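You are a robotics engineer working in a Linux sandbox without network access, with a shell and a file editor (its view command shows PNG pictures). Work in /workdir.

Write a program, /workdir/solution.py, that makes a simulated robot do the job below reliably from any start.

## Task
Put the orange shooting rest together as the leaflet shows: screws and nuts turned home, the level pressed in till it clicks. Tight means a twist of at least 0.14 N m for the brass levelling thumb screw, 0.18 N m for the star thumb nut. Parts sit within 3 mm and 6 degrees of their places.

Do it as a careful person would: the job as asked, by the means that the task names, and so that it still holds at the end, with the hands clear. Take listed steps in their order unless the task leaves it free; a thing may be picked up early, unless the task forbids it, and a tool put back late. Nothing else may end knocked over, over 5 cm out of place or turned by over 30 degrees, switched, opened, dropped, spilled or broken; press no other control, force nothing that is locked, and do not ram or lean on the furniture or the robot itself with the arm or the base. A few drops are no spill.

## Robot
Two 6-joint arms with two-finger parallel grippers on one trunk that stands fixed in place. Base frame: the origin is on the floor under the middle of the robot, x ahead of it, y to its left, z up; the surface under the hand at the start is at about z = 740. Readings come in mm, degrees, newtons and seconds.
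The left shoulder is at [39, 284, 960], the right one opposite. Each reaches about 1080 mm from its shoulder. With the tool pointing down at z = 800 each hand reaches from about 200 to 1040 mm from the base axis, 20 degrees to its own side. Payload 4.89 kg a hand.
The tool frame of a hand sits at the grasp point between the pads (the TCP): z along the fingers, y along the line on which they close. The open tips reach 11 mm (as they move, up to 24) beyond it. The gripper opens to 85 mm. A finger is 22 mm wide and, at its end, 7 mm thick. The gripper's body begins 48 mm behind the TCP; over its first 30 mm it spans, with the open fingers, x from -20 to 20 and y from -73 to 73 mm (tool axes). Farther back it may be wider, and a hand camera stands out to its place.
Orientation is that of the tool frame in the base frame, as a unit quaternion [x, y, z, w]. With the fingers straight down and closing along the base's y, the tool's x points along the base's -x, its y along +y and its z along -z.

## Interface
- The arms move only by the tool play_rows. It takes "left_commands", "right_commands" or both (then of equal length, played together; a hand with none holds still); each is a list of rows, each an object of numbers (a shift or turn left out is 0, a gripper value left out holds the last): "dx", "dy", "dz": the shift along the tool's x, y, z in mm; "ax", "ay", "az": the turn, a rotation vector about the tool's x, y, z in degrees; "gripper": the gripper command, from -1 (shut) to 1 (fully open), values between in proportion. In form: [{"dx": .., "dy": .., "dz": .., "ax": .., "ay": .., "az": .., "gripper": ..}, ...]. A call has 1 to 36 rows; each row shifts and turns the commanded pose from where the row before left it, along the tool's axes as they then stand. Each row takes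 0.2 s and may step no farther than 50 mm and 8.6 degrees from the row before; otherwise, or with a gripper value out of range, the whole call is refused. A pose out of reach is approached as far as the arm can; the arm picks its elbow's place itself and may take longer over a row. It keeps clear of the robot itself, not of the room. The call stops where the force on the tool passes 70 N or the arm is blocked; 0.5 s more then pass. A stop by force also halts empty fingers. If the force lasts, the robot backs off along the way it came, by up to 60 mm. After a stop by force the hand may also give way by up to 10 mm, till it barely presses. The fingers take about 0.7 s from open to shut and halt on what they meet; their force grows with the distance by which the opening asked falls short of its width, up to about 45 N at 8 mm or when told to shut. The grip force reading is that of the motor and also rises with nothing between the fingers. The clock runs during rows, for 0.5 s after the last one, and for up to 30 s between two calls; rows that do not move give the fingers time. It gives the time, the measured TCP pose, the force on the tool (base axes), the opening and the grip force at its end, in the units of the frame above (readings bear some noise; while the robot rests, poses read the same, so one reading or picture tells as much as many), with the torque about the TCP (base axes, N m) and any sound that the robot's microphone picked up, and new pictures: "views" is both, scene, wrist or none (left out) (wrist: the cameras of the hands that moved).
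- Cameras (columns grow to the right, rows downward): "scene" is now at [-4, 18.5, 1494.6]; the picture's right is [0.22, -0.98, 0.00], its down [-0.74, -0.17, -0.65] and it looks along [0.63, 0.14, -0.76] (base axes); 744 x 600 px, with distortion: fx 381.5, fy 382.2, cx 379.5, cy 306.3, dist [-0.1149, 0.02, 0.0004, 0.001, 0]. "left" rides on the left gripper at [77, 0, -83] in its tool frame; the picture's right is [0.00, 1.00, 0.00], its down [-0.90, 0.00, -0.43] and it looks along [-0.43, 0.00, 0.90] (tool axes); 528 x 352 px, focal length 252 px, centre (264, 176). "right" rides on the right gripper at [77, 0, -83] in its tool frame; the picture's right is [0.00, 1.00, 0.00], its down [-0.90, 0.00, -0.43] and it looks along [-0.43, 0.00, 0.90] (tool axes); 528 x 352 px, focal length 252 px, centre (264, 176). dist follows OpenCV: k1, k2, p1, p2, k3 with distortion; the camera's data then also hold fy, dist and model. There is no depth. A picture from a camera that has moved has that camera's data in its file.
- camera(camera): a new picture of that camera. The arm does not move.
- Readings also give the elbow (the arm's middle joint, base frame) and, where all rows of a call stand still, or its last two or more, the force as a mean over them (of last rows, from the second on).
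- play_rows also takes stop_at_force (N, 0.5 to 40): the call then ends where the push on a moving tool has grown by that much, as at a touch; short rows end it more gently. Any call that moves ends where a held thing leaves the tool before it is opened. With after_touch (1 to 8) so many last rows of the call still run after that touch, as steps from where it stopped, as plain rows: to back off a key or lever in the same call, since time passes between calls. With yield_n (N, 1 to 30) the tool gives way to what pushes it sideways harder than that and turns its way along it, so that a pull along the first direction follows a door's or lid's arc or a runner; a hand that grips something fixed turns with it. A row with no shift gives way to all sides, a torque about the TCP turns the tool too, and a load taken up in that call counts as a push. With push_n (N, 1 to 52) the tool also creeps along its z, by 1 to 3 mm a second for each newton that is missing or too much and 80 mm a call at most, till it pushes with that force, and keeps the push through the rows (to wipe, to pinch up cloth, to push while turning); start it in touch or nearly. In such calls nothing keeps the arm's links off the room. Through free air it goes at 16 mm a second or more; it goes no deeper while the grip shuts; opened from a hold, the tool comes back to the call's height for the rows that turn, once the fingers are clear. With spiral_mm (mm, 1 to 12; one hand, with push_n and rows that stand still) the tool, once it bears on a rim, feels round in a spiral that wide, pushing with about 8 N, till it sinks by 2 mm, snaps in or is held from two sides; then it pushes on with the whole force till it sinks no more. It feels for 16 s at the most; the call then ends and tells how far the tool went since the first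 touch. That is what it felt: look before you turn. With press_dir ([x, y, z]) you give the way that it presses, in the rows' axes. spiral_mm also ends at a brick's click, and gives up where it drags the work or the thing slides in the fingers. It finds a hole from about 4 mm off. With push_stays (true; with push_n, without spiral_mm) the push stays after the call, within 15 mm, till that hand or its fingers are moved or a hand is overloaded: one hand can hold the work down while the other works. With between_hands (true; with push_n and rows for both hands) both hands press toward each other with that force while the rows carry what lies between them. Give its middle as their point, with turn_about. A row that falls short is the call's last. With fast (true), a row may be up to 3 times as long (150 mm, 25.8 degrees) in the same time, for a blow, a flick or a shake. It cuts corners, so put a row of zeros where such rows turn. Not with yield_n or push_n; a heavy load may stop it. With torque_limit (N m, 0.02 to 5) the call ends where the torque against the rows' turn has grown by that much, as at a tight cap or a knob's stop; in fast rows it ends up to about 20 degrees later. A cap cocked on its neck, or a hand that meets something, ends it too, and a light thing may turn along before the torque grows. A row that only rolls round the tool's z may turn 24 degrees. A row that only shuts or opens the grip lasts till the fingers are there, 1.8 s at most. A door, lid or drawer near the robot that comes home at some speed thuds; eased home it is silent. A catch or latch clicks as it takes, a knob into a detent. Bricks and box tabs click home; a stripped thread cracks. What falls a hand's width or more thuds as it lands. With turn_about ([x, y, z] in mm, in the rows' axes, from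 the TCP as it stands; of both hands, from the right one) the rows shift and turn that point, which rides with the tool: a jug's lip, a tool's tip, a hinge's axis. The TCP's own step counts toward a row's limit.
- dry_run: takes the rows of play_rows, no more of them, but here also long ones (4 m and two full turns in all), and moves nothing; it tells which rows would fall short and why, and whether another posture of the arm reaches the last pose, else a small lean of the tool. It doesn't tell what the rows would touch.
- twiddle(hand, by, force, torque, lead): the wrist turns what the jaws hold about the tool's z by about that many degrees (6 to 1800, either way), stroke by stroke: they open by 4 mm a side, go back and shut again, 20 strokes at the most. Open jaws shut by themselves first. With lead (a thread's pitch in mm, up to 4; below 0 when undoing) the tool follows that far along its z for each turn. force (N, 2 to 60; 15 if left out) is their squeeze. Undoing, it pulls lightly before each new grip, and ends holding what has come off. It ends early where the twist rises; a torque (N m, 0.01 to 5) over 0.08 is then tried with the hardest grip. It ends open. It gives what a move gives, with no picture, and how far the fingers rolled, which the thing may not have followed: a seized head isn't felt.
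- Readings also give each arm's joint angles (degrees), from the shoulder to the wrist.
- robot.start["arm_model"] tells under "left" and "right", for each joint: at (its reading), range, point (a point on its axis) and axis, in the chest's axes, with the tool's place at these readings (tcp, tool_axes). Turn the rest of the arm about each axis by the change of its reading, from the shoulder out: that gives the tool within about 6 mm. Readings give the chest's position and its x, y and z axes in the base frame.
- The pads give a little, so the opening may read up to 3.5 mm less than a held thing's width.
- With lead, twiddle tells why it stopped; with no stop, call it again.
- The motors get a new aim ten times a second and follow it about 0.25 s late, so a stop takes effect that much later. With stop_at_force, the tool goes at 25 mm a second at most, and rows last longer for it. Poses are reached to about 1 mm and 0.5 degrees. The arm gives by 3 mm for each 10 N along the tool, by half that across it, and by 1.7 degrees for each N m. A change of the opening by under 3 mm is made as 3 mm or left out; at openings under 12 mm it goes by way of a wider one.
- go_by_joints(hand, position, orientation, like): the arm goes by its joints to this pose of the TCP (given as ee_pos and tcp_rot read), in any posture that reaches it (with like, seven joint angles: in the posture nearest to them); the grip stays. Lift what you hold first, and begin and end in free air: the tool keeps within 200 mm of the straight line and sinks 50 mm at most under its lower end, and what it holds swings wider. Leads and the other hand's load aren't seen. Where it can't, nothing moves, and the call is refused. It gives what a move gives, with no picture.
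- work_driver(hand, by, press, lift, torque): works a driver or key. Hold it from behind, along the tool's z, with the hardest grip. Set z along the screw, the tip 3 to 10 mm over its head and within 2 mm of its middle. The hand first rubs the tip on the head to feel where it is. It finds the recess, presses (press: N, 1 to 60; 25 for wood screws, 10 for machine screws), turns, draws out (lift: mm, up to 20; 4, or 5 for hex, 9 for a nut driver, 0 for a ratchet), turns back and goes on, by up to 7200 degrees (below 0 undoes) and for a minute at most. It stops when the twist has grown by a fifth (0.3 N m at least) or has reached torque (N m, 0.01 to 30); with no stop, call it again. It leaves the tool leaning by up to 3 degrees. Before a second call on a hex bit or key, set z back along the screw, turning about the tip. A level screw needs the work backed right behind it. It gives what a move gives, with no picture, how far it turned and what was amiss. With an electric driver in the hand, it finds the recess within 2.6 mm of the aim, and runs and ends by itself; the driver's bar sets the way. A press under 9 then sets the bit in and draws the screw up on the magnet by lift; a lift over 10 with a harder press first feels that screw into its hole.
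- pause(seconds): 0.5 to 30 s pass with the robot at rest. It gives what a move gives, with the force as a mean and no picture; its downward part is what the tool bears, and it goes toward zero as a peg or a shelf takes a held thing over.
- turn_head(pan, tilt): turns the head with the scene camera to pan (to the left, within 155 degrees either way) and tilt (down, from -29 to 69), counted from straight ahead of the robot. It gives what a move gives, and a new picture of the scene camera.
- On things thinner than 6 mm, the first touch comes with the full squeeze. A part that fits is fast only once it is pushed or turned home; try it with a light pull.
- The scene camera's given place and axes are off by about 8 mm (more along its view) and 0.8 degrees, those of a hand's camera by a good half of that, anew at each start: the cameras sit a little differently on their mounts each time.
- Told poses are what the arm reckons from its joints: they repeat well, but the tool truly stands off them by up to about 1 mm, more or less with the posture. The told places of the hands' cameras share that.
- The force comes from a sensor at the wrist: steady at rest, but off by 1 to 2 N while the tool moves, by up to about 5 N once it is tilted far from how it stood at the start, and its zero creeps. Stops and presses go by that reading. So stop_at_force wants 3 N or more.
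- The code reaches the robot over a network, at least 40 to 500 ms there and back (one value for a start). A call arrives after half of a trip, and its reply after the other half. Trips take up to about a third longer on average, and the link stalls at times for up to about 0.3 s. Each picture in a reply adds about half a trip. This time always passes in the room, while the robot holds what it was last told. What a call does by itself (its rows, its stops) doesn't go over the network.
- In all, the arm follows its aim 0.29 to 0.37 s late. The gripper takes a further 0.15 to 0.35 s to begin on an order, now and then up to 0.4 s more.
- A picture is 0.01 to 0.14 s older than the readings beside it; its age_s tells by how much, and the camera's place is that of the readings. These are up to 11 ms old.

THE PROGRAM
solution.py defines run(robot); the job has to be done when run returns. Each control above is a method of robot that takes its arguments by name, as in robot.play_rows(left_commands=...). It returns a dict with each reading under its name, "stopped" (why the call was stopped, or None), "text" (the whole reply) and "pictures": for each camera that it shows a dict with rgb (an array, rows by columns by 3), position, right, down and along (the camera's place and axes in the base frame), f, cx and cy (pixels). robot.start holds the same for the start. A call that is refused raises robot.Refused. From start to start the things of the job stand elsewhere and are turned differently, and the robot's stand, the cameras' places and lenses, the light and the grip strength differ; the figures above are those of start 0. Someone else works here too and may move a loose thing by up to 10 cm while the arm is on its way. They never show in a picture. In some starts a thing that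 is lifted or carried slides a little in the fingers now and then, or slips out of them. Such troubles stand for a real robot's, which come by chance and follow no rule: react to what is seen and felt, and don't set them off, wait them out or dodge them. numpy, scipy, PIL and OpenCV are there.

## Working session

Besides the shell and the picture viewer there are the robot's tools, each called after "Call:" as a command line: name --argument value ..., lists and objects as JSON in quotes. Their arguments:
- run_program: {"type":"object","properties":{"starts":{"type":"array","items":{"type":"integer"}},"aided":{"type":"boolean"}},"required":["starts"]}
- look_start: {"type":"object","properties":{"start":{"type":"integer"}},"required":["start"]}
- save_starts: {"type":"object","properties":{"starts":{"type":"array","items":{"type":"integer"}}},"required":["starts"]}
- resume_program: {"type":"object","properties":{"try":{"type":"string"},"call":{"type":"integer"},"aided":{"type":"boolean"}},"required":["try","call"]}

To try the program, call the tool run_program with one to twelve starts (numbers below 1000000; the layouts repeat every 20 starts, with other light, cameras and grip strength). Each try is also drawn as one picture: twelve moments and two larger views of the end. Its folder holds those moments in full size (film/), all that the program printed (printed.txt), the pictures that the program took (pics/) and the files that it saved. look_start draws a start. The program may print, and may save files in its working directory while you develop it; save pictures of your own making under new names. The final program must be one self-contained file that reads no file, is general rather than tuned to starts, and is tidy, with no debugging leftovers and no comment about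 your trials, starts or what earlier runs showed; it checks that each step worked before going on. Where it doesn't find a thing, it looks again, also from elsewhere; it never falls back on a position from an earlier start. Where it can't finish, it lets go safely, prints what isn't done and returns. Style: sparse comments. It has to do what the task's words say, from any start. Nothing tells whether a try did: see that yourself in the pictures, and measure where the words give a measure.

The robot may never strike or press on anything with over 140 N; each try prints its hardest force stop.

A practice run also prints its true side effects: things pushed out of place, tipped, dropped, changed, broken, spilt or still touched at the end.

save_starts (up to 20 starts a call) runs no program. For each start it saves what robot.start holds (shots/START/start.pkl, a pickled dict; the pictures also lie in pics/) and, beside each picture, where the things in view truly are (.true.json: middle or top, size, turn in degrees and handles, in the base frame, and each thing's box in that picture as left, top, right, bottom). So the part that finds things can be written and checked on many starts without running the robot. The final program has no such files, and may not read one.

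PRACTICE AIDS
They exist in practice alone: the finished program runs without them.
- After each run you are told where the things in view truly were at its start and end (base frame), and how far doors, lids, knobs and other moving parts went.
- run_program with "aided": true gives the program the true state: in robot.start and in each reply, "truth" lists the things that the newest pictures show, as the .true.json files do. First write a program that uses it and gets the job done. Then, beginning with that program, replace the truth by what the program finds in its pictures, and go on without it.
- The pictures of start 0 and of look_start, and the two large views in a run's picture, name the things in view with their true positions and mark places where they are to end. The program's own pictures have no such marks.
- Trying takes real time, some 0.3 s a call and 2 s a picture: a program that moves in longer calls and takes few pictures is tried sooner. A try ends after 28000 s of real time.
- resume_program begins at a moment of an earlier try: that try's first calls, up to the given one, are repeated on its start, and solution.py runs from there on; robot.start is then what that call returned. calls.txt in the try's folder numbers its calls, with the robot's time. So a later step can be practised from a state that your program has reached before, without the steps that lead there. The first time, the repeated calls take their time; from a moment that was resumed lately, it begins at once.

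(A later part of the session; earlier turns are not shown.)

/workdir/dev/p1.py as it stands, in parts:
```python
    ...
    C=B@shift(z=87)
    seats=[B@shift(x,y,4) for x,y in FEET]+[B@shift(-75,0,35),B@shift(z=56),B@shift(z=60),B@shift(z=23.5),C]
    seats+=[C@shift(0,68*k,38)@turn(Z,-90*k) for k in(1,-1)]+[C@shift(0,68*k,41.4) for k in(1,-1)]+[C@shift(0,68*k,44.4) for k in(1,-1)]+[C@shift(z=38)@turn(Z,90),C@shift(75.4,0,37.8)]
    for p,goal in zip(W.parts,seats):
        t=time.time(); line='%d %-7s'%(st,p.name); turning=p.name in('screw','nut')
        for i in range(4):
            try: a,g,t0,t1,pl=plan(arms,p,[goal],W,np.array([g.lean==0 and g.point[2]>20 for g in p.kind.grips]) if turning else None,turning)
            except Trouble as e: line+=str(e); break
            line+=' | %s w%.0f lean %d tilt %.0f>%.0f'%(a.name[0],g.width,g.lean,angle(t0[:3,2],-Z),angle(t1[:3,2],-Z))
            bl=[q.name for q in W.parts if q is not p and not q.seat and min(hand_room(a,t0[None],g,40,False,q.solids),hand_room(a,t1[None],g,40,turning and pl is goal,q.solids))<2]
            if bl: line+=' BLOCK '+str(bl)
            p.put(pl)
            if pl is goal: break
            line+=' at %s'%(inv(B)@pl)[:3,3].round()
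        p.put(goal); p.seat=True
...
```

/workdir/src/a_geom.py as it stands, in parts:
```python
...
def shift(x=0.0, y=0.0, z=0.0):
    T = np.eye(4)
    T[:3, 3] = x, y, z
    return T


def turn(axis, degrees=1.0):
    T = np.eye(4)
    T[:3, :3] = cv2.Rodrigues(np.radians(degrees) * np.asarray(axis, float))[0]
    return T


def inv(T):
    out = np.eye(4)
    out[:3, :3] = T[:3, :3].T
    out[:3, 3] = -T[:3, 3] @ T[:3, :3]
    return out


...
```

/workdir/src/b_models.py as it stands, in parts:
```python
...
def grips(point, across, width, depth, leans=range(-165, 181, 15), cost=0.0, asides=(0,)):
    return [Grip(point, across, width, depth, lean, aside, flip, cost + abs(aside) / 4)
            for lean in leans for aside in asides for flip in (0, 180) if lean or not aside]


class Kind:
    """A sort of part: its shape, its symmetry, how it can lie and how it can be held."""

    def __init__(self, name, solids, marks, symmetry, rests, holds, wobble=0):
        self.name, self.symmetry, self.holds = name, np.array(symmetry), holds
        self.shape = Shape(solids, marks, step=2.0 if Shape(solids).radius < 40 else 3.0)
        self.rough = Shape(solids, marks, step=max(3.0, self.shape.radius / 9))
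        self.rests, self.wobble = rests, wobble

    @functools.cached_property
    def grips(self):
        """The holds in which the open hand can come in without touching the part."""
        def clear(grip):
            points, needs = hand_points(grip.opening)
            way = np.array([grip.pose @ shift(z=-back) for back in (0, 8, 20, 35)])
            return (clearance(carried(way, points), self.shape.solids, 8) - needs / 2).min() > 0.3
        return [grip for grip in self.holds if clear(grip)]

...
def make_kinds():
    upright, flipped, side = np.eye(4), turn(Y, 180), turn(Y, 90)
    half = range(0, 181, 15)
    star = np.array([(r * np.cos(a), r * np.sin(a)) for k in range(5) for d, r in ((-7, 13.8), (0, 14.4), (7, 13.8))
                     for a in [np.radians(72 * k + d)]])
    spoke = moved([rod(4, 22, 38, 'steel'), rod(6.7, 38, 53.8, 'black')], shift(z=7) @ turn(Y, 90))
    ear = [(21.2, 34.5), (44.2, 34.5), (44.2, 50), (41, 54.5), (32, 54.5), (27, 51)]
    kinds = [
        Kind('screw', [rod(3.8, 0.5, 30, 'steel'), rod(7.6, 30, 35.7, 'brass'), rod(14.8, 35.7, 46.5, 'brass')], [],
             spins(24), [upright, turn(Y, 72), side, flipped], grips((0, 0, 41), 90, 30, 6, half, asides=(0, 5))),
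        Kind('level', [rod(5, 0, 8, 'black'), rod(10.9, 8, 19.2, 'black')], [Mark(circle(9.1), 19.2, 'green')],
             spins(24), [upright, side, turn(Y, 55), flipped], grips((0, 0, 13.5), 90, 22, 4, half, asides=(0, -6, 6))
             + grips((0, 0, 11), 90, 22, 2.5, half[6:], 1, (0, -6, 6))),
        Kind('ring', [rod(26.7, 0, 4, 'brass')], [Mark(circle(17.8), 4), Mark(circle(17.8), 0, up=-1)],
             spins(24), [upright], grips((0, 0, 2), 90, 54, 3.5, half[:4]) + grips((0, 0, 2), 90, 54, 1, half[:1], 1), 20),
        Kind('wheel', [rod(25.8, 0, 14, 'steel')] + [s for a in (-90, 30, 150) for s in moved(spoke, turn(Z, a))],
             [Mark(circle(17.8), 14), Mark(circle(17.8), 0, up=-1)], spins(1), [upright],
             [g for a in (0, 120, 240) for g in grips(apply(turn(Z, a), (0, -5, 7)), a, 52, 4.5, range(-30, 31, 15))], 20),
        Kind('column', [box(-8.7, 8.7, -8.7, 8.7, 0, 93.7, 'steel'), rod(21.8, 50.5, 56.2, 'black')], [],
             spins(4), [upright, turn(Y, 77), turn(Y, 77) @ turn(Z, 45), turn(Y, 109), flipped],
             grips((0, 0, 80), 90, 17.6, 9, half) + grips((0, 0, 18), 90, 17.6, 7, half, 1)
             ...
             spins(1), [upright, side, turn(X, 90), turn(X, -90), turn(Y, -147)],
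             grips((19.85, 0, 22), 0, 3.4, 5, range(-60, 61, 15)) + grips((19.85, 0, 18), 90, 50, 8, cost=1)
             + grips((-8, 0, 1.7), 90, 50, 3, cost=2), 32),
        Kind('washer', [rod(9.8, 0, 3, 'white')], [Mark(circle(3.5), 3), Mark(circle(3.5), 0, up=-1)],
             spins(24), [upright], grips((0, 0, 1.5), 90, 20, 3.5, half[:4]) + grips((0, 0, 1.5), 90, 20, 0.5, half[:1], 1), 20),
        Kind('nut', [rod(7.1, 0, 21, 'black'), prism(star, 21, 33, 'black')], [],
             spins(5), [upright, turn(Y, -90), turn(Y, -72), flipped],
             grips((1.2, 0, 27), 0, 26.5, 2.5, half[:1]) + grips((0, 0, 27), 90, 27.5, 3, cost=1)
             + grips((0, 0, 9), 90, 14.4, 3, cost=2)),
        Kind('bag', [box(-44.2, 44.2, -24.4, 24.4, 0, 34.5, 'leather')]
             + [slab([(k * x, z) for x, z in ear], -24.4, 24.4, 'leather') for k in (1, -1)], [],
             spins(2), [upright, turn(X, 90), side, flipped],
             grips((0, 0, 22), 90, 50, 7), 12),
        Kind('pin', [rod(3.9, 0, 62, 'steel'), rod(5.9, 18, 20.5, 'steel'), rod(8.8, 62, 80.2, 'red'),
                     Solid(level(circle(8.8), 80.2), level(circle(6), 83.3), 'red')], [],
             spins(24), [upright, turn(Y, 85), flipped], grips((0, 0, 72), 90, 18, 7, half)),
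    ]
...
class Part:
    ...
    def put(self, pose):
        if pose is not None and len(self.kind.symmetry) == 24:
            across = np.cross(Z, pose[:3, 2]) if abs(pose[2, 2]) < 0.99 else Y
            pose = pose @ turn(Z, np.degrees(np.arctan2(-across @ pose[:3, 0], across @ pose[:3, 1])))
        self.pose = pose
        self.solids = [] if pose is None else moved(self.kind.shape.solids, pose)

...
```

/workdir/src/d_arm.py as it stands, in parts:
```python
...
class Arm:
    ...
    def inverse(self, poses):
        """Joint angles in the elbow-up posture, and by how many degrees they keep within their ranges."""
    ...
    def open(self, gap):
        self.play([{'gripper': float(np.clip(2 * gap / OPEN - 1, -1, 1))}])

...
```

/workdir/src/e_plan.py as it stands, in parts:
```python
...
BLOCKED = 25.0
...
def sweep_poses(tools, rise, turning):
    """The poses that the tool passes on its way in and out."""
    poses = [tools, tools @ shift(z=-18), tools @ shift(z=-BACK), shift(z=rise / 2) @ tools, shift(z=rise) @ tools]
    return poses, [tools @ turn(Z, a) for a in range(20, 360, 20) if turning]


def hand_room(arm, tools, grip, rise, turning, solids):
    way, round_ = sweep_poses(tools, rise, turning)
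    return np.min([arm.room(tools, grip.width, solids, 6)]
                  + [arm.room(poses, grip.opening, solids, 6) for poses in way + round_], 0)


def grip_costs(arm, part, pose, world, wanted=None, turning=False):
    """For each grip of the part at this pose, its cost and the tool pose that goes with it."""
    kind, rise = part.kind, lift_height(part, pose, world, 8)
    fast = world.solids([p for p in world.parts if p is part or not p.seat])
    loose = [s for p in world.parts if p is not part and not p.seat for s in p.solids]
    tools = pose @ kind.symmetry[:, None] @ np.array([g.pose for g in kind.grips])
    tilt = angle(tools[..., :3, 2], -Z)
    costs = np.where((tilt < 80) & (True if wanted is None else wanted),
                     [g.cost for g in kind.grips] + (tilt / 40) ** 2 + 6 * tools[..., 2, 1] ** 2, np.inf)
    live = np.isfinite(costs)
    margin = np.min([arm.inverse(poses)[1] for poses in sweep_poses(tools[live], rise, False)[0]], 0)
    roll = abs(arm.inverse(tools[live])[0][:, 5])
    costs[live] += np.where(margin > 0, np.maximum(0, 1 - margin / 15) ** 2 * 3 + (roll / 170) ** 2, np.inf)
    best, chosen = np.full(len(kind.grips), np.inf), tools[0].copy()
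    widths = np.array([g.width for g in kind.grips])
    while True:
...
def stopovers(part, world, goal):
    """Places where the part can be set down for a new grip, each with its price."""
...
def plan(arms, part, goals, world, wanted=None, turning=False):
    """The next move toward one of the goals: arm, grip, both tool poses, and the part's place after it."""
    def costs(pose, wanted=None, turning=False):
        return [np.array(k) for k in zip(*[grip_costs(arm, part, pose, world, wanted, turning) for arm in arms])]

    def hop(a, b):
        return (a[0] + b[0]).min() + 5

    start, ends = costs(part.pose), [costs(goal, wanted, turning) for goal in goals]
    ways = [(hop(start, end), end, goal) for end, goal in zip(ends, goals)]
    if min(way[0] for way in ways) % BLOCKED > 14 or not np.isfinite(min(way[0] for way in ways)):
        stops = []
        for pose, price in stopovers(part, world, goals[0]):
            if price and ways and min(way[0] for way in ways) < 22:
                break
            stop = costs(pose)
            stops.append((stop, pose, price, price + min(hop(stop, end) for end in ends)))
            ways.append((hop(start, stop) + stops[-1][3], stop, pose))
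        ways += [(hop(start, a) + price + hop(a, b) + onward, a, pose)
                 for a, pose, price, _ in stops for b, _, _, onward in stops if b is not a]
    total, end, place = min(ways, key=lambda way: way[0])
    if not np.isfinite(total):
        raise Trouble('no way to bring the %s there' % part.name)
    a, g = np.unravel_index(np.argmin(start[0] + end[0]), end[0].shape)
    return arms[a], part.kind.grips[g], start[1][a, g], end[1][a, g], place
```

```bash
cd /workdir/dev && cat > p2.py <<'EOF'
exec(open('p1.py').read().split("    for p,goal in zip")[0])
if st==4:
    p=W.parts[0]; g=p.kind.grips[0]
    T=seats[0]@p.kind.symmetry@g.pose
    for P in sweep_poses(T,40,False)[0]: print(arms[0].inverse(P)[0][0],arms[0].inverse(P)[1].max())
    print(hand_room(arms[0],T,g,40,True,W.fixed),hand_room(arms[0],T,g,40,False,W.fixed))
else:
    p=W.parts[3]
    for a in arms:
        c,t=grip_costs(a,p,p.pose,W); print([(g.lean,g.cost,round(x,1)) for g,x in zip(p.kind.grips,c) if x<99])
    for pose,pr in stopovers(p,W,seats[3])[:5]:
        c,t=grip_costs(arms[0],p,pose,W); print(pose[:3,3],[(g.lean,g.cost,round(x,1)) for g,x in zip(p.kind.grips,c) if x<99])
EOF
python3 p2.py 4;python3 p2.py 9 | sed 's/np.float64//g'
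```

```text
screw 50 / 50; level 116 / 116; ring 10 / 10; wheel 30 / 30; column 62 / 78; cradle 124 / 192; jaw 114 / 114; washer 10 / 10; nut 80 / 98; bag 36 / 48; pin 26 / 26; 
[13.86 69.14 28.85 97.99 90.   13.81] 12.850489313527046
[13.86 68.52 27.46 95.98 90.   13.81] 11.462425699252314
[13.86 67.89 24.75 92.65 90.   13.81] 8.754899258976366
[13.86 68.46 27.29 95.75 90.   13.81] 11.288767463307117
[13.86 67.98 25.32 93.3  90.   13.81] 9.319988152664262
[6. 6. 6. 6. 6. 6. 6. 6. 6. 6. 6. 6. 6. 6. 6. 6. 6. 6. 6. 6. 6. 6. 6. 6.] [6. 6. 6. 6. 6. 6. 6. 6. 6. 6. 6. 6. 6. 6. 6. 6. 6. 6. 6. 6. 6. 6. 6. 6.]
screw 50 / 50; level 116 / 116; ring 10 / 10; wheel 30 / 30; column 62 / 78; cradle 124 / 192; jaw 114 / 114; washer 10 / 10; nut 80 / 98; bag 36 / 48; pin 26 / 26; 
[(150, 1.5, (30.5)), (150, 1.5, (27.8)), (165, 1.5, (2.5)), (165, 1.5, (2.5)), (180, 0.0, (0.4)), (180, 0.0, (0.4)), (180, 1.5, (2.0)), (180, 1.5, (2.0)), (180, 1.5, (2.0)), (180, 1.5, (2.0)), (120, 2.5, (29.9)), (135, 2.5, (29.1)), (135, 2.5, (4.0)), (150, 1.0, (3.7)), (150, 1.0, (2.3)), (150, 2.5, (3.3)), (150, 2.5, (3.5)), (165, 1.0, (1.3)), (165, 1.0, (1.3)), (165, 2.5, (2.8)), (165, 2.5, (2.6)), (165, 2.5, (3.2)), (165, 2.5, (3.0)), (180, 1.0, (1.0)), (180, 1.0, (1.0)), (180, 2.5, (2.5)), (180, 2.5, (2.7)), (180, 2.5, (2.7)), (180, 2.5, (2.5))]
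[(150, 1.5, (28.3)), (150, 1.5, (27.9)), (165, 1.5, (2.8)), (165, 1.5, (2.5)), (180, 0.0, (0.6)), (180, 0.0, (0.6)), (180, 1.5, (2.0)), (180, 1.5, (2.1)), (180, 1.5, (2.1)), (180, 1.5, (2.0)), (120, 2.5, (30.1)), (135, 2.5, (28.9)), (135, 2.5, (4.1)), (150, 1.0, (3.1)), (150, 1.0, (2.3)), (150, 2.5, (3.4)), (150, 2.5, (3.5)), (165, 1.0, (1.3)), (165, 1.0, (1.5)), (165, 2.5, (3.1)), (165, 2.5, (2.9)), (165, 2.5, (3.4)), (165, 2.5, (3.1)), (180, 1.0, (1.3)), (180, 1.0, (1.3)), (180, 2.5, (2.8)), (180, 2.5, (2.8)), (180, 2.5, (2.8)), (180, 2.5, (2.8))]
[405.76 -20.39 740.46] [(0, 0.0, (0.0)), (0, 0.0, (0.0)), (15, 0.0, (0.1)), (15, 0.0, (0.1)), (15, 1.5, (1.6)), (15, 1.5, (1.6)), (15, 1.5, (1.6)), (15, 1.5, (1.6)), (30, 0.0, (0.6)), (30, 0.0, (0.6)), (30, 1.5, (2.7)), (30, 1.5, (2.7)), (30, 1.5, (2.1)), (30, 1.5, (2.1)), (45, 0.0, (1.5)), (45, 0.0, (1.6)), (45, 1.5, (2.8)), (45, 1.5, (2.8)), (60, 0.0, (2.8)), (60, 1.5, (3.8))]
[393.43 -20.39 751.39] [(30, 1.5, (28.8)), (45, 1.5, (3.8)), (45, 1.5, (2.8)), (60, 0.0, (1.9)), (60, 0.0, (1.1)), (60, 1.5, (2.9)), (60, 1.5, (2.1)), (75, 0.0, (0.9)), (75, 0.0, (0.2)), (75, 1.5, (2.4)), (75, 1.5, (1.7)), (75, 1.5, (2.7)), (75, 1.5, (2.0)), (90, 0.0, (0.7)), (90, 0.0, (0.0)), (90, 1.5, (2.2)), (90, 1.5, (1.6)), (90, 1.5, (2.2)), (90, 1.5, (1.5)), (105, 0.0, (0.8)), (105, 0.0, (0.2)), (105, 1.5, (2.6)), (105, 1.5, (2.0)), (105, 1.5, (2.3)), (105, 1.5, (1.7)), (120, 0.0, (1.7)), (120, 0.0, (1.1)), (120, 1.5, (2.7)), (120, 1.5, (2.1)), (135, 1.5, (3.4)), (135, 1.5, (2.8)), (90, 1.0, (1.7)), (90, 1.0, (1.1)), (90, 2.5, (3.2)), (90, 2.5, (2.6)), (90, 2.5, (3.2)), (90, 2.5, (2.5)), (105, 1.0, (1.8)), (105, 1.0, (1.2)), (105, 2.5, (3.3)), (105, 2.5, (2.7)), (105, 2.5, (3.3)), (105, 2.5, (2.7)), (120, 1.0, (2.4)), (120, 1.0, (1.8)), (120, 2.5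, (3.7)), (120, 2.5, (3.1)), (135, 1.0, (3.6)), (135, 1.0, (3.0)), (135, 2.5, (4.4)), (135, 2.5, (3.8))]
[397.04 -29.11 751.39] [(30, 1.5, (28.8)), (45, 1.5, (28.3)), (45, 1.5, (2.9)), (60, 0.0, (1.5)), (60, 0.0, (1.2)), (60, 1.5, (2.5)), (60, 1.5, (2.2)), (75, 0.0, (0.5)), (75, 0.0, (0.3)), (75, 1.5, (2.0)), (75, 1.5, (1.8)), (75, 1.5, (2.4)), (75, 1.5, (2.2)), (90, 0.0, (0.3)), (90, 0.0, (0.2)), (90, 1.5, (1.8)), (90, 1.5, (1.7)), (90, 1.5, (1.8)), (90, 1.5, (1.7)), (105, 0.0, (0.4)), (105, 0.0, (0.4)), (105, 1.5, (2.2)), (105, 1.5, (2.3)), (105, 1.5, (1.9)), (105, 1.5, (1.9)), (120, 0.0, (1.3)), (120, 0.0, (1.4)), (120, 1.5, (2.3)), (120, 1.5, (2.4)), (135, 1.5, (3.0)), (135, 1.5, (3.2)), (150, 1.5, (4.1)), (90, 1.0, (1.3)), (90, 1.0, (1.2)), (90, 2.5, (2.8)), (90, 2.5, (2.7)), (90, 2.5, (2.8)), (90, 2.5, (2.7)), (105, 1.0, (1.4)), (105, 1.0, (1.4)), (105, 2.5, (2.9)), (105, 2.5, (2.9)), (105, 2.5, (2.9)), (105, 2.5, (2.9)), (120, 1.0, (2.0)), (120, 1.0, (2.1)), (120, 2.5, (3.3)), (120, 2.5, (3.4)), (135, 1.0, (3.1)), (135, 1.0, (3.3)), (135, 2.5, (4.0)), (135, 2.5, (4.2)), (150, 2.5, (5.0))]
[405.76 -32.72 751.39] [(30, 1.5, (5.5)), (45, 1.5, (3.6)), (45, 1.5, (3.9)), (60, 0.0, (1.2)), (60, 0.0, (1.6)), (60, 1.5, (2.2)), (60, 1.5, (2.6)), (75, 0.0, (0.3)), (75, 0.0, (0.7)), (75, 1.5, (1.8)), (75, 1.5, (2.2)), (75, 1.5, (2.1)), (75, 1.5, (2.5)), (90, 0.0, (0.1)), (90, 0.0, (0.6)), (90, 1.5, (1.6)), (90, 1.5, (2.1)), (90, 1.5, (1.6)), (90, 1.5, (2.1)), (105, 0.0, (0.2)), (105, 0.0, (0.8)), (105, 1.5, (2.0)), (105, 1.5, (2.6)), (105, 1.5, (1.7)), (105, 1.5, (2.3)), (120, 0.0, (1.1)), (120, 0.0, (1.8)), (120, 1.5, (2.1)), (120, 1.5, (2.7)), (135, 1.5, (2.8)), (135, 1.5, (3.5)), (150, 1.5, (3.8)), (90, 1.0, (1.1)), (90, 1.0, (1.6)), (90, 2.5, (2.6)), (90, 2.5, (3.1)), (90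, 2.5, (2.6)), (90, 2.5, (3.1)), (105, 1.0, (1.2)), (105, 1.0, (1.8)), (105, 2.5, (2.7)), (105, 2.5, (3.3)), (105, 2.5, (2.7)), (105, 2.5, (3.3)), (120, 1.0, (1.8)), (120, 1.0, (2.4)), (120, 2.5, (3.1)), (120, 2.5, (3.8)), (135, 1.0, (3.0)), (135, 1.0, (3.7)), (135, 2.5, (3.8)), (135, 2.5, (4.5)), (150, 2.5, (4.8))]
[414.48 -29.11 751.39] [(60, 0.0, (1.7)), (60, 1.5, (2.5)), (75, 0.0, (0.1)), (75, 1.5, (1.6)), (75, 1.5, (2.0)), (90, 0.0, (0.0)), (90, 0.0, (3.3)), (90, 1.5, (1.5)), (90, 1.5, (4.8)), (90, 1.5, (1.5)), (90, 1.5, (4.7)), (105, 0.0, (0.1)), (105, 1.5, (2.0)), (105, 1.5, (1.6)), (120, 0.0, (1.1)), (120, 1.5, (2.1)), (135, 1.5, (2.8)), (150, 1.5, (28.8)), (90, 1.0, (1.0)), (90, 1.0, (3.9)), (90, 2.5, (2.5)), (90, 2.5, (5.5)), (90, 2.5, (2.5)), (90, 2.5, (5.4)), (105, 1.0, (1.1)), (105, 2.5, (2.6)), (105, 2.5, (2.6)), (105, 2.5, (5.5)), (120, 1.0, (1.7)), (120, 2.5, (3.1)), (120, 2.5, (6.0)), (135, 1.0, (2.9)), (135, 2.5, (3.8)), (150, 2.5, (29.8))]
```

```bash
cd /workdir/dev && cat > p2.py <<'EOF'
exec(open('p1.py').read().split("    for p,goal in zip")[0])
def show(p,pose,**k):
    for a in arms:
        c,t=grip_costs(a,p,pose,W,**k); print(a.name,(inv(B)@pose)[:3,2:].T.round(1).tolist(),[(g.lean,g.cost,round(x,1)) for g,x in zip(p.kind.grips,c) if x<99])
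if st==4:
    p=W.parts[0]; show(p,p.pose); show(p,seats[0],turning=True)
else:
    p=W.parts[3]; show(p,seats[3])
EOF
(python3 p2.py 4;python3 p2.py 9) | sed 's/np.float64//g' | grep -v "^screw"
```

```text
left [[-0.1, -1.0, 0.0], [-173.1, 404.8, 15.6]] []
right [[-0.1, -1.0, 0.0], [-173.1, 404.8, 15.6]] []
left [[-0.0, 0.0, 1.0], [62.5, 108.3, 4.0]] [(0, 0.0, (0.5)), (0, 0.0, (0.5)), (15, 0.0, (0.4)), (15, 0.0, (0.1)), (15, 1.25, (1.7)), (15, 1.25, (1.4)), (30, 0.0, (1.5)), (30, 0.0, (0.8)), (30, 1.25, (2.4)), (30, 1.25, (2.0))]
right [[-0.0, 0.0, 1.0], [62.5, 108.3, 4.0]] [(15, 0.0, (1.7)), (15, 0.0, (0.6)), (15, 1.25, (3.7)), (15, 1.25, (2.5)), (30, 0.0, (1.5)), (30, 0.0, (0.8)), (30, 1.25, (2.6)), (30, 1.25, (2.0))]
left [[0.0, 0.0, 1.0], [-75.0, 0.0, 35.0]] [(0, 0.0, (0.6)), (0, 0.0, (0.6))]
right [[0.0, 0.0, 1.0], [-75.0, 0.0, 35.0]] [(0, 0.0, (0.6)), (0, 0.0, (0.6))]
```

```bash
cd /workdir && python3 - <<'EOF'
s=open('src/b_models.py').read()
s=s.replace('''class Kind:
''','''def end_grips(height, width, depth, cost):
    """Grips that close along the part's axis."""
    found = grips((0, 0, 0), 90, width, depth, [0], cost)
    for grip in found:
        grip.pose, grip.point, grip.lean = shift(z=height) @ turn(X, 90) @ grip.pose, height * Z, 90
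    return found


class Kind:
''')
s=s.replace("half, asides=(0, 5)))","half, asides=(0, 5))\n             + end_grips(23.5, 46.5, 5, 2) + end_grips(41, 11, -8.5, 3))")
s=s.replace("half[6:], 1, (0, -6, 6)))","half[6:], 1, (0, -6, 6)) + end_grips(9.6, 19.4, 4, 2))")
s=s.replace("grips((0, 0, 9), 90, 14.4, 3, cost=2)),","grips((0, 0, 9), 90, 14.4, 3, cost=2) + end_grips(16.5, 33, 4, 2)),")
open('src/b_models.py','w').write(s)
s=open('src/e_plan.py').read()
s=s.replace("tilt < 80","tilt < 67")
s=s.replace("if min(way[0] for way in ways) % BLOCKED > 14 or not np.isfinite(min(way[0] for way in ways)):","if min(way[0] for way in ways) > 14:")
open('src/e_plan.py','w').write(s)
s=open('dev/p1.py').read()
s=s.replace("B@shift(-75,0,35),B@shift(z=56)","B@shift(-75,0,38),B@shift(z=57)").replace("68*k,41.4","68*k,47")
open('dev/p1.py','w').write(s)
EOF
cd dev; (python3 p1.py 4 9 0 1 5 6 > /tmp/a.txt & python3 p1.py 7 10 14 15 17 18 > /tmp/b.txt; wait); cat /tmp/a.txt /tmp/b.txt | grep -v " | [lr] w[0-9]* lean 0 tilt [0-9]*>0 [0-9.]*s"
```

```text
screw 54 / 54; level 118 / 118; ring 10 / 10; wheel 30 / 30; column 62 / 78; cradle 124 / 192; jaw 114 / 114; washer 10 / 10; nut 82 / 100; bag 36 / 48; pin 26 / 26; 
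4 column  | l w18 lean 15 tilt 15>15 0.2s
4 washer  | r w20 lean 15 tilt 15>15 0.2s
4 pin     | l w18 lean 30 tilt 30>30 0.1s
9 level  no way to bring the level there 6.0s
0 cradle  | l w57 lean -15 tilt 14>15 0.2s
0 jaw     | r w50 lean 45 tilt 65>45 0.2s
1 screw   | r w30 lean 60 tilt 18>60 at [-145.  327.    4.] | r w30 lean 0 tilt 0>0 BLOCK ['column'] 9.3s
1 screw   | r w30 lean 75 tilt 0>3 at [-100. -125.    3.] | r w30 lean 15 tilt 57>15 at [-145.  265.    4.] | r w30 lean 0 tilt 0>0 BLOCK ['bag'] 13.3s
5 column no way to bring the column there 3.8s
6 cradle  | l w57 lean -15 tilt 15>15 0.3s
6 jaw     | l w50 lean 15 tilt 8>15 0.2s
screw 54 / 54; level 118 / 118; ring 10 / 10; wheel 30 / 30; column 62 / 78; cradle 124 / 192; jaw 114 / 114; washer 10 / 10; nut 82 / 100; bag 36 / 48; pin 26 / 26; 
7 screw   | r w30 lean 15 tilt 56>15 at [-145.  265.    4.] | l w30 lean 0 tilt 0>0 BLOCK ['column'] 8.0s
7 screw  no way to bring the screw there 4.0s
7 washer  | r w20 lean 15 tilt 15>15 0.2s
7 pin     | l w18 lean 15 tilt 15>15 0.1s
10 jaw     | l w50 lean 15 tilt 6>15 0.2s
14 screw  no way to bring the screw there 4.1s
14 level  no way to bring the level there 4.8s
14 washer  | r w20 lean 15 tilt 15>15 0.2s
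14 pin     | l w18 lean 15 tilt 15>15 0.1s
17 jaw     | r w50 lean 15 tilt 13>15 0.2s
17 washer  | r w20 lean 15 tilt 14>15 0.3s
17 pin     | l w18 lean 15 tilt 15>15 0.1s
```

```bash
cd /workdir/dev && cat >> p1.py <<'EOF'
EOF
python3 - <<'EOF'
s=open('/workdir/dev/p1.py').read()
s=s.replace("except Trouble as e: line+=str(e); break","""except Trouble as e:
                line+=str(e)
                for pose in p.pose,goal:
                    for a in arms:
                        c,t=grip_costs(a,p,pose,W); line+='\\n   '+str((a.name,(inv(B)@pose)[:3,2:].T.round(1).tolist(),[(g.lean,g.cost,float(round(x,1))) for g,x in zip(p.kind.grips,c) if x<99]))
                break""")
s=s.replace("        t=time.time(); line","        if os.environ.get('K',p.name)!=p.name: p.put(goal); p.seat=True; continue\n        t=time.time(); line")
open('/workdir/dev/p1.py','w').write(s)
EOF
(K=level python3 p1.py 9; K=column python3 p1.py 5; K=screw python3 p1.py 7 14) | grep -v "^screw" | cut -c1-420
```

```text
7 screw   | r w30 lean 15 tilt 56>15 at [-145.  265.    4.] | l w30 lean 0 tilt 0>0 BLOCK ['column'] 7.7sTraceback (most recent call last):
  File "/workdir/dev/p1.py", line 36, in <module>
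    print(line,'%.1fs'%(time.time()-t))
               ~~~~~~~^^~~~~~~~~~~~~~~
TypeError: only length-1 arrays can be converted to Python scalars
Traceback (most recent call last):
  File "/workdir/dev/p1.py", line 36, in <module>
    print(line,'%.1fs'%(time.time()-t))
               ~~~~~~~^^~~~~~~~~~~~~~~
TypeError: only length-1 arrays can be converted to Python scalars
Traceback (most recent call last):
  File "/workdir/dev/p1.py", line 36, in <module>
    print(line,'%.1fs'%(time.time()-t))
               ~~~~~~~^^~~~~~~~~~~~~~~
TypeError: only length-1 arrays can be converted to Python scalars
```

```bash
cd /workdir/dev && sed -i "s/c,t=grip_costs(a,p,pose,W)/c,_=grip_costs(a,p,pose,W)/" p1.py
(K=level python3 p1.py 9; K=column python3 p1.py 5; K=screw python3 p1.py 7 14) | grep -v "^screw" | cut -c1-420
```

```text
9 level  no way to bring the level there
   ('left', [[0.0, -0.0, -1.0], [-218.8, 21.3, 8.2]], [(150, 1.5, 30.5), (150, 1.5, 27.8), (165, 1.5, 2.5), (165, 1.5, 2.4), (180, 0.0, 0.4), (180, 0.0, 0.4), (180, 1.5, 2.0), (180, 1.5, 2.0), (180, 1.5, 2.0), (180, 1.5, 2.0), (120, 2.5, 5.7), (135, 2.5, 5.0), (135, 2.5, 4.0), (150, 1.0, 2.5), (150, 1.0, 2.2), (150, 2.5, 3.2), (150, 2.5, 3.1), (165, 1.0, 1.3), (165, 1.0, 1.2), (165, 2.5, 2.8), (165, 2.5, 2.6), (165, 
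   ('right', [[0.0, -0.0, -1.0], [-218.8, 21.3, 8.2]], [(150, 1.5, 28.3), (150, 1.5, 27.9), (165, 1.5, 2.4), (165, 1.5, 2.4), (180, 0.0, 0.5), (180, 0.0, 0.5), (180, 1.5, 2.0), (180, 1.5, 2.0), (180, 1.5, 2.0), (180, 1.5, 2.0), (120, 2.5, 5.1), (135, 2.5, 4.4), (135, 2.5, 3.9), (150, 1.0, 2.6), (150, 1.0, 2.2), (150, 2.5, 3.3), (150, 2.5, 3.0), (165, 1.0, 1.3), (165, 1.0, 1.3), (165, 2.5, 2.7), (165, 2.5, 2.6), (165,
   ('left', [[0.0, 0.0, 1.0], [-75.0, 0.0, 38.0]], [(0, 0.0, 0.0), (0, 0.0, 0.0), (15, 0.0, 0.6), (15, 0.0, 0.6), (15, 1.5, 2.0), (15, 1.5, 2.0), (15, 1.5, 1.8), (15, 1.5, 1.8), (30, 0.0, 1.3), (30, 0.0, 1.3), (30, 1.5, 2.8), (30, 1.5, 2.8), (30, 1.5, 2.4), (30, 1.5, 2.4), (45, 1.5, 3.3), (45, 1.5, 3.2), (60, 1.5, 4.3), (60, 1.5, 4.4)])
   ('right', [[0.0, 0.0, 1.0], [-75.0, 0.0, 38.0]], [(0, 0.0, 0.0), (0, 0.0, 0.0), (15, 0.0, 0.6), (15, 0.0, 0.6), (15, 1.5, 2.0), (15, 1.5, 2.0), (15, 1.5, 1.8), (15, 1.5, 1.8), (30, 0.0, 1.3), (30, 0.0, 1.3), (30, 1.5, 2.8), (30, 1.5, 2.8), (30, 1.5, 2.4), (30, 1.5, 2.4), (45, 1.5, 3.3), (45, 1.5, 3.2), (60, 1.5, 4.3), (60, 1.5, 4.3)]) 7.1s
5 column no way to bring the column there
   ('left', [[0.1, -1.0, 0.2], [102.6, 188.2, 10.7]], [])
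   ('right', [[0.1, -1.0, 0.2], [102.6, 188.2, 10.7]], [])
   ('left', [[-0.0, -0.0, 1.0], [0.0, -0.0, 23.5]], [(0, 0.0, 0.0), (0, 0.0, 0.0), (15, 0.0, 0.1), (15, 0.0, 0.1), (30, 0.0, 0.7), (30, 0.0, 0.6), (45, 0.0, 1.4), (45, 0.0, 1.3), (60, 0.0, 2.6), (60, 0.0, 3.2)])
   ('right', [[-0.0, -0.0, 1.0], [0.0, -0.0, 23.5]], [(0, 0.0, 0.0), (0, 0.0, 0.0), (15, 0.0, 0.6), (15, 0.0, 0.2), (30, 0.0, 1.0), (30, 0.0, 0.6), (45, 0.0, 1.7), (45, 0.0, 1.3), (60, 0.0, 3.1), (60, 0.0, 2.3)]) 3.7s
7 screw   | r w30 lean 15 tilt 56>15 at [-145.  265.    4.] | l w30 lean 0 tilt 0>0 BLOCK ['column'] 7.4s
7 screw  no way to bring the screw there
   ('left', [[-0.6, 0.7, 0.3], [-220.6, 379.7, -7.8]], [(30, 0.0, 4.2), (30, 0.0, 4.2), (30, 1.25, 6.0), (30, 1.25, 6.0), (45, 0.0, 1.8), (45, 0.0, 2.0), (45, 1.25, 3.3), (45, 1.25, 3.4), (60, 0.0, 0.4), (60, 0.0, 0.6), (60, 1.25, 1.7), (60, 1.25, 1.9), (75, 0.0, 0.1), (75, 0.0, 0.5), (75, 1.25, 1.4), (75, 1.25, 1.7), (90, 0.0, 0.3), (90, 0.0, 0.8), (90, 1.25, 1.6), (90, 1.25, 2.0), (105, 0.0, 0.8), (105, 1.25, 2.0),
   ('right', [[-0.6, 0.7, 0.3], [-220.6, 379.7, -7.8]], [(75, 0.0, 1.3), (75, 0.0, 1.1), (75, 1.25, 2.8), (75, 1.25, 2.6), (90, 0.0, 1.5), (90, 0.0, 1.3), (90, 1.25, 2.3), (90, 1.25, 2.2), (105, 1.25, 3.0), (120, 1.25, 3.8), (90, 3.0, 4.0), (90, 3.0, 6.3)])
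   ('left', [[0.0, -0.0, 1.0], [62.5, -108.3, 4.0]], [(15, 0.0, 0.7), (15, 0.0, 0.1), (15, 1.25, 2.0), (15, 1.25, 1.4), (30, 0.0, 1.0), (30, 0.0, 0.6), (30, 1.25, 2.2), (30, 1.25, 1.8), (45, 0.0, 1.5), (45, 0.0, 1.3), (45, 1.25, 2.8), (45, 1.25, 2.5), (60, 0.0, 3.5), (60, 0.0, 3.6), (60, 1.25, 4.3), (60, 1.25, 4.4)])
   ('right', [[0.0, -0.0, 1.0], [62.5, -108.3, 4.0]], [(0, 0.0, 0.0), (0, 0.0, 0.0), (15, 0.0, 0.2), (15, 0.0, 0.1), (15, 1.25, 1.5), (15, 1.25, 1.4), (30, 0.0, 0.7), (30, 0.0, 0.6), (30, 1.25, 1.9), (30, 1.25, 1.8), (45, 0.0, 1.6), (45, 0.0, 1.3), (45, 1.25, 2.9), (45, 1.25, 2.5), (60, 0.0, 3.1), (60, 0.0, 27.3), (60, 1.25, 4.2), (60, 1.25, 3.9)]) 3.9s
7 screw   | r w30 lean 60 tilt 30>60 at [-145.  327.    4.] | l w30 lean 0 tilt 0>0 1.2s
14 screw   | l w30 lean 60 tilt 13>60 at [-145.  265.    4.] | l w30 lean 0 tilt 0>0 1.2s
14 screw  no way to bring the screw there
   ('left', [[-0.5, -0.8, 0.3], [-184.7, 258.1, -6.6]], [(15, 0.0, 3.8), (30, 0.0, 1.9), (30, 0.0, 2.1), (30, 1.25, 3.4), (30, 1.25, 3.5), (45, 0.0, 1.2), (45, 0.0, 1.4), (45, 1.25, 2.4), (45, 1.25, 2.6), (60, 0.0, 0.9), (60, 0.0, 1.2), (60, 1.25, 2.1), (60, 1.25, 2.4), (75, 0.0, 0.6), (75, 0.0, 1.0), (75, 1.25, 1.9), (75, 1.25, 2.2), (90, 0.0, 1.2), (90, 0.0, 1.7), (90, 1.25, 2.2), (90, 1.25, 2.7), (105, 1.25, 2.4),
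   ('right', [[-0.5, -0.8, 0.3], [-184.7, 258.1, -6.6]], [(30, 0.0, 1.7), (30, 0.0, 4.5), (30, 1.25, 3.2), (30, 1.25, 5.9), (45, 0.0, 1.0), (45, 0.0, 3.4), (45, 1.25, 2.2), (45, 1.25, 4.5), (60, 0.0, 0.7), (60, 0.0, 2.5), (60, 1.25, 2.0), (60, 1.25, 4.0), (75, 0.0, 0.5), (75, 0.0, 3.3), (75, 1.25, 1.8), (75, 1.25, 4.5), (90, 3.0, 7.8)])
   ('left', [[-0.0, -0.0, 1.0], [62.5, -108.3, 4.0]], [(15, 0.0, 0.6), (15, 0.0, 0.1), (15, 1.25, 2.0), (15, 1.25, 1.4), (30, 0.0, 0.9), (30, 0.0, 0.6), (30, 1.25, 2.2), (30, 1.25, 1.8), (45, 0.0, 1.5), (45, 0.0, 1.3), (45, 1.25, 2.8), (45, 1.25, 2.5), (60, 0.0, 3.5), (60, 0.0, 3.6), (60, 1.25, 4.5), (60, 1.25, 4.0)])
   ('right', [[-0.0, -0.0, 1.0], [62.5, -108.3, 4.0]], [(0, 0.0, 0.0), (0, 0.0, 0.0), (15, 0.0, 0.2), (15, 0.0, 0.1), (15, 1.25, 1.5), (15, 1.25, 1.4), (30, 0.0, 0.7), (30, 0.0, 0.6), (30, 1.25, 1.9), (30, 1.25, 1.8), (45, 0.0, 1.4), (45, 0.0, 1.3), (45, 1.25, 2.7), (45, 1.25, 2.5), (60, 0.0, 3.1), (60, 0.0, 2.9), (60, 1.25, 4.2), (60, 1.25, 3.8)]) 4.1s
14 screw   | l w30 lean 60 tilt 30>60 at [-145.  265.    4.] | l w30 lean 0 tilt 0>0 1.3s
```

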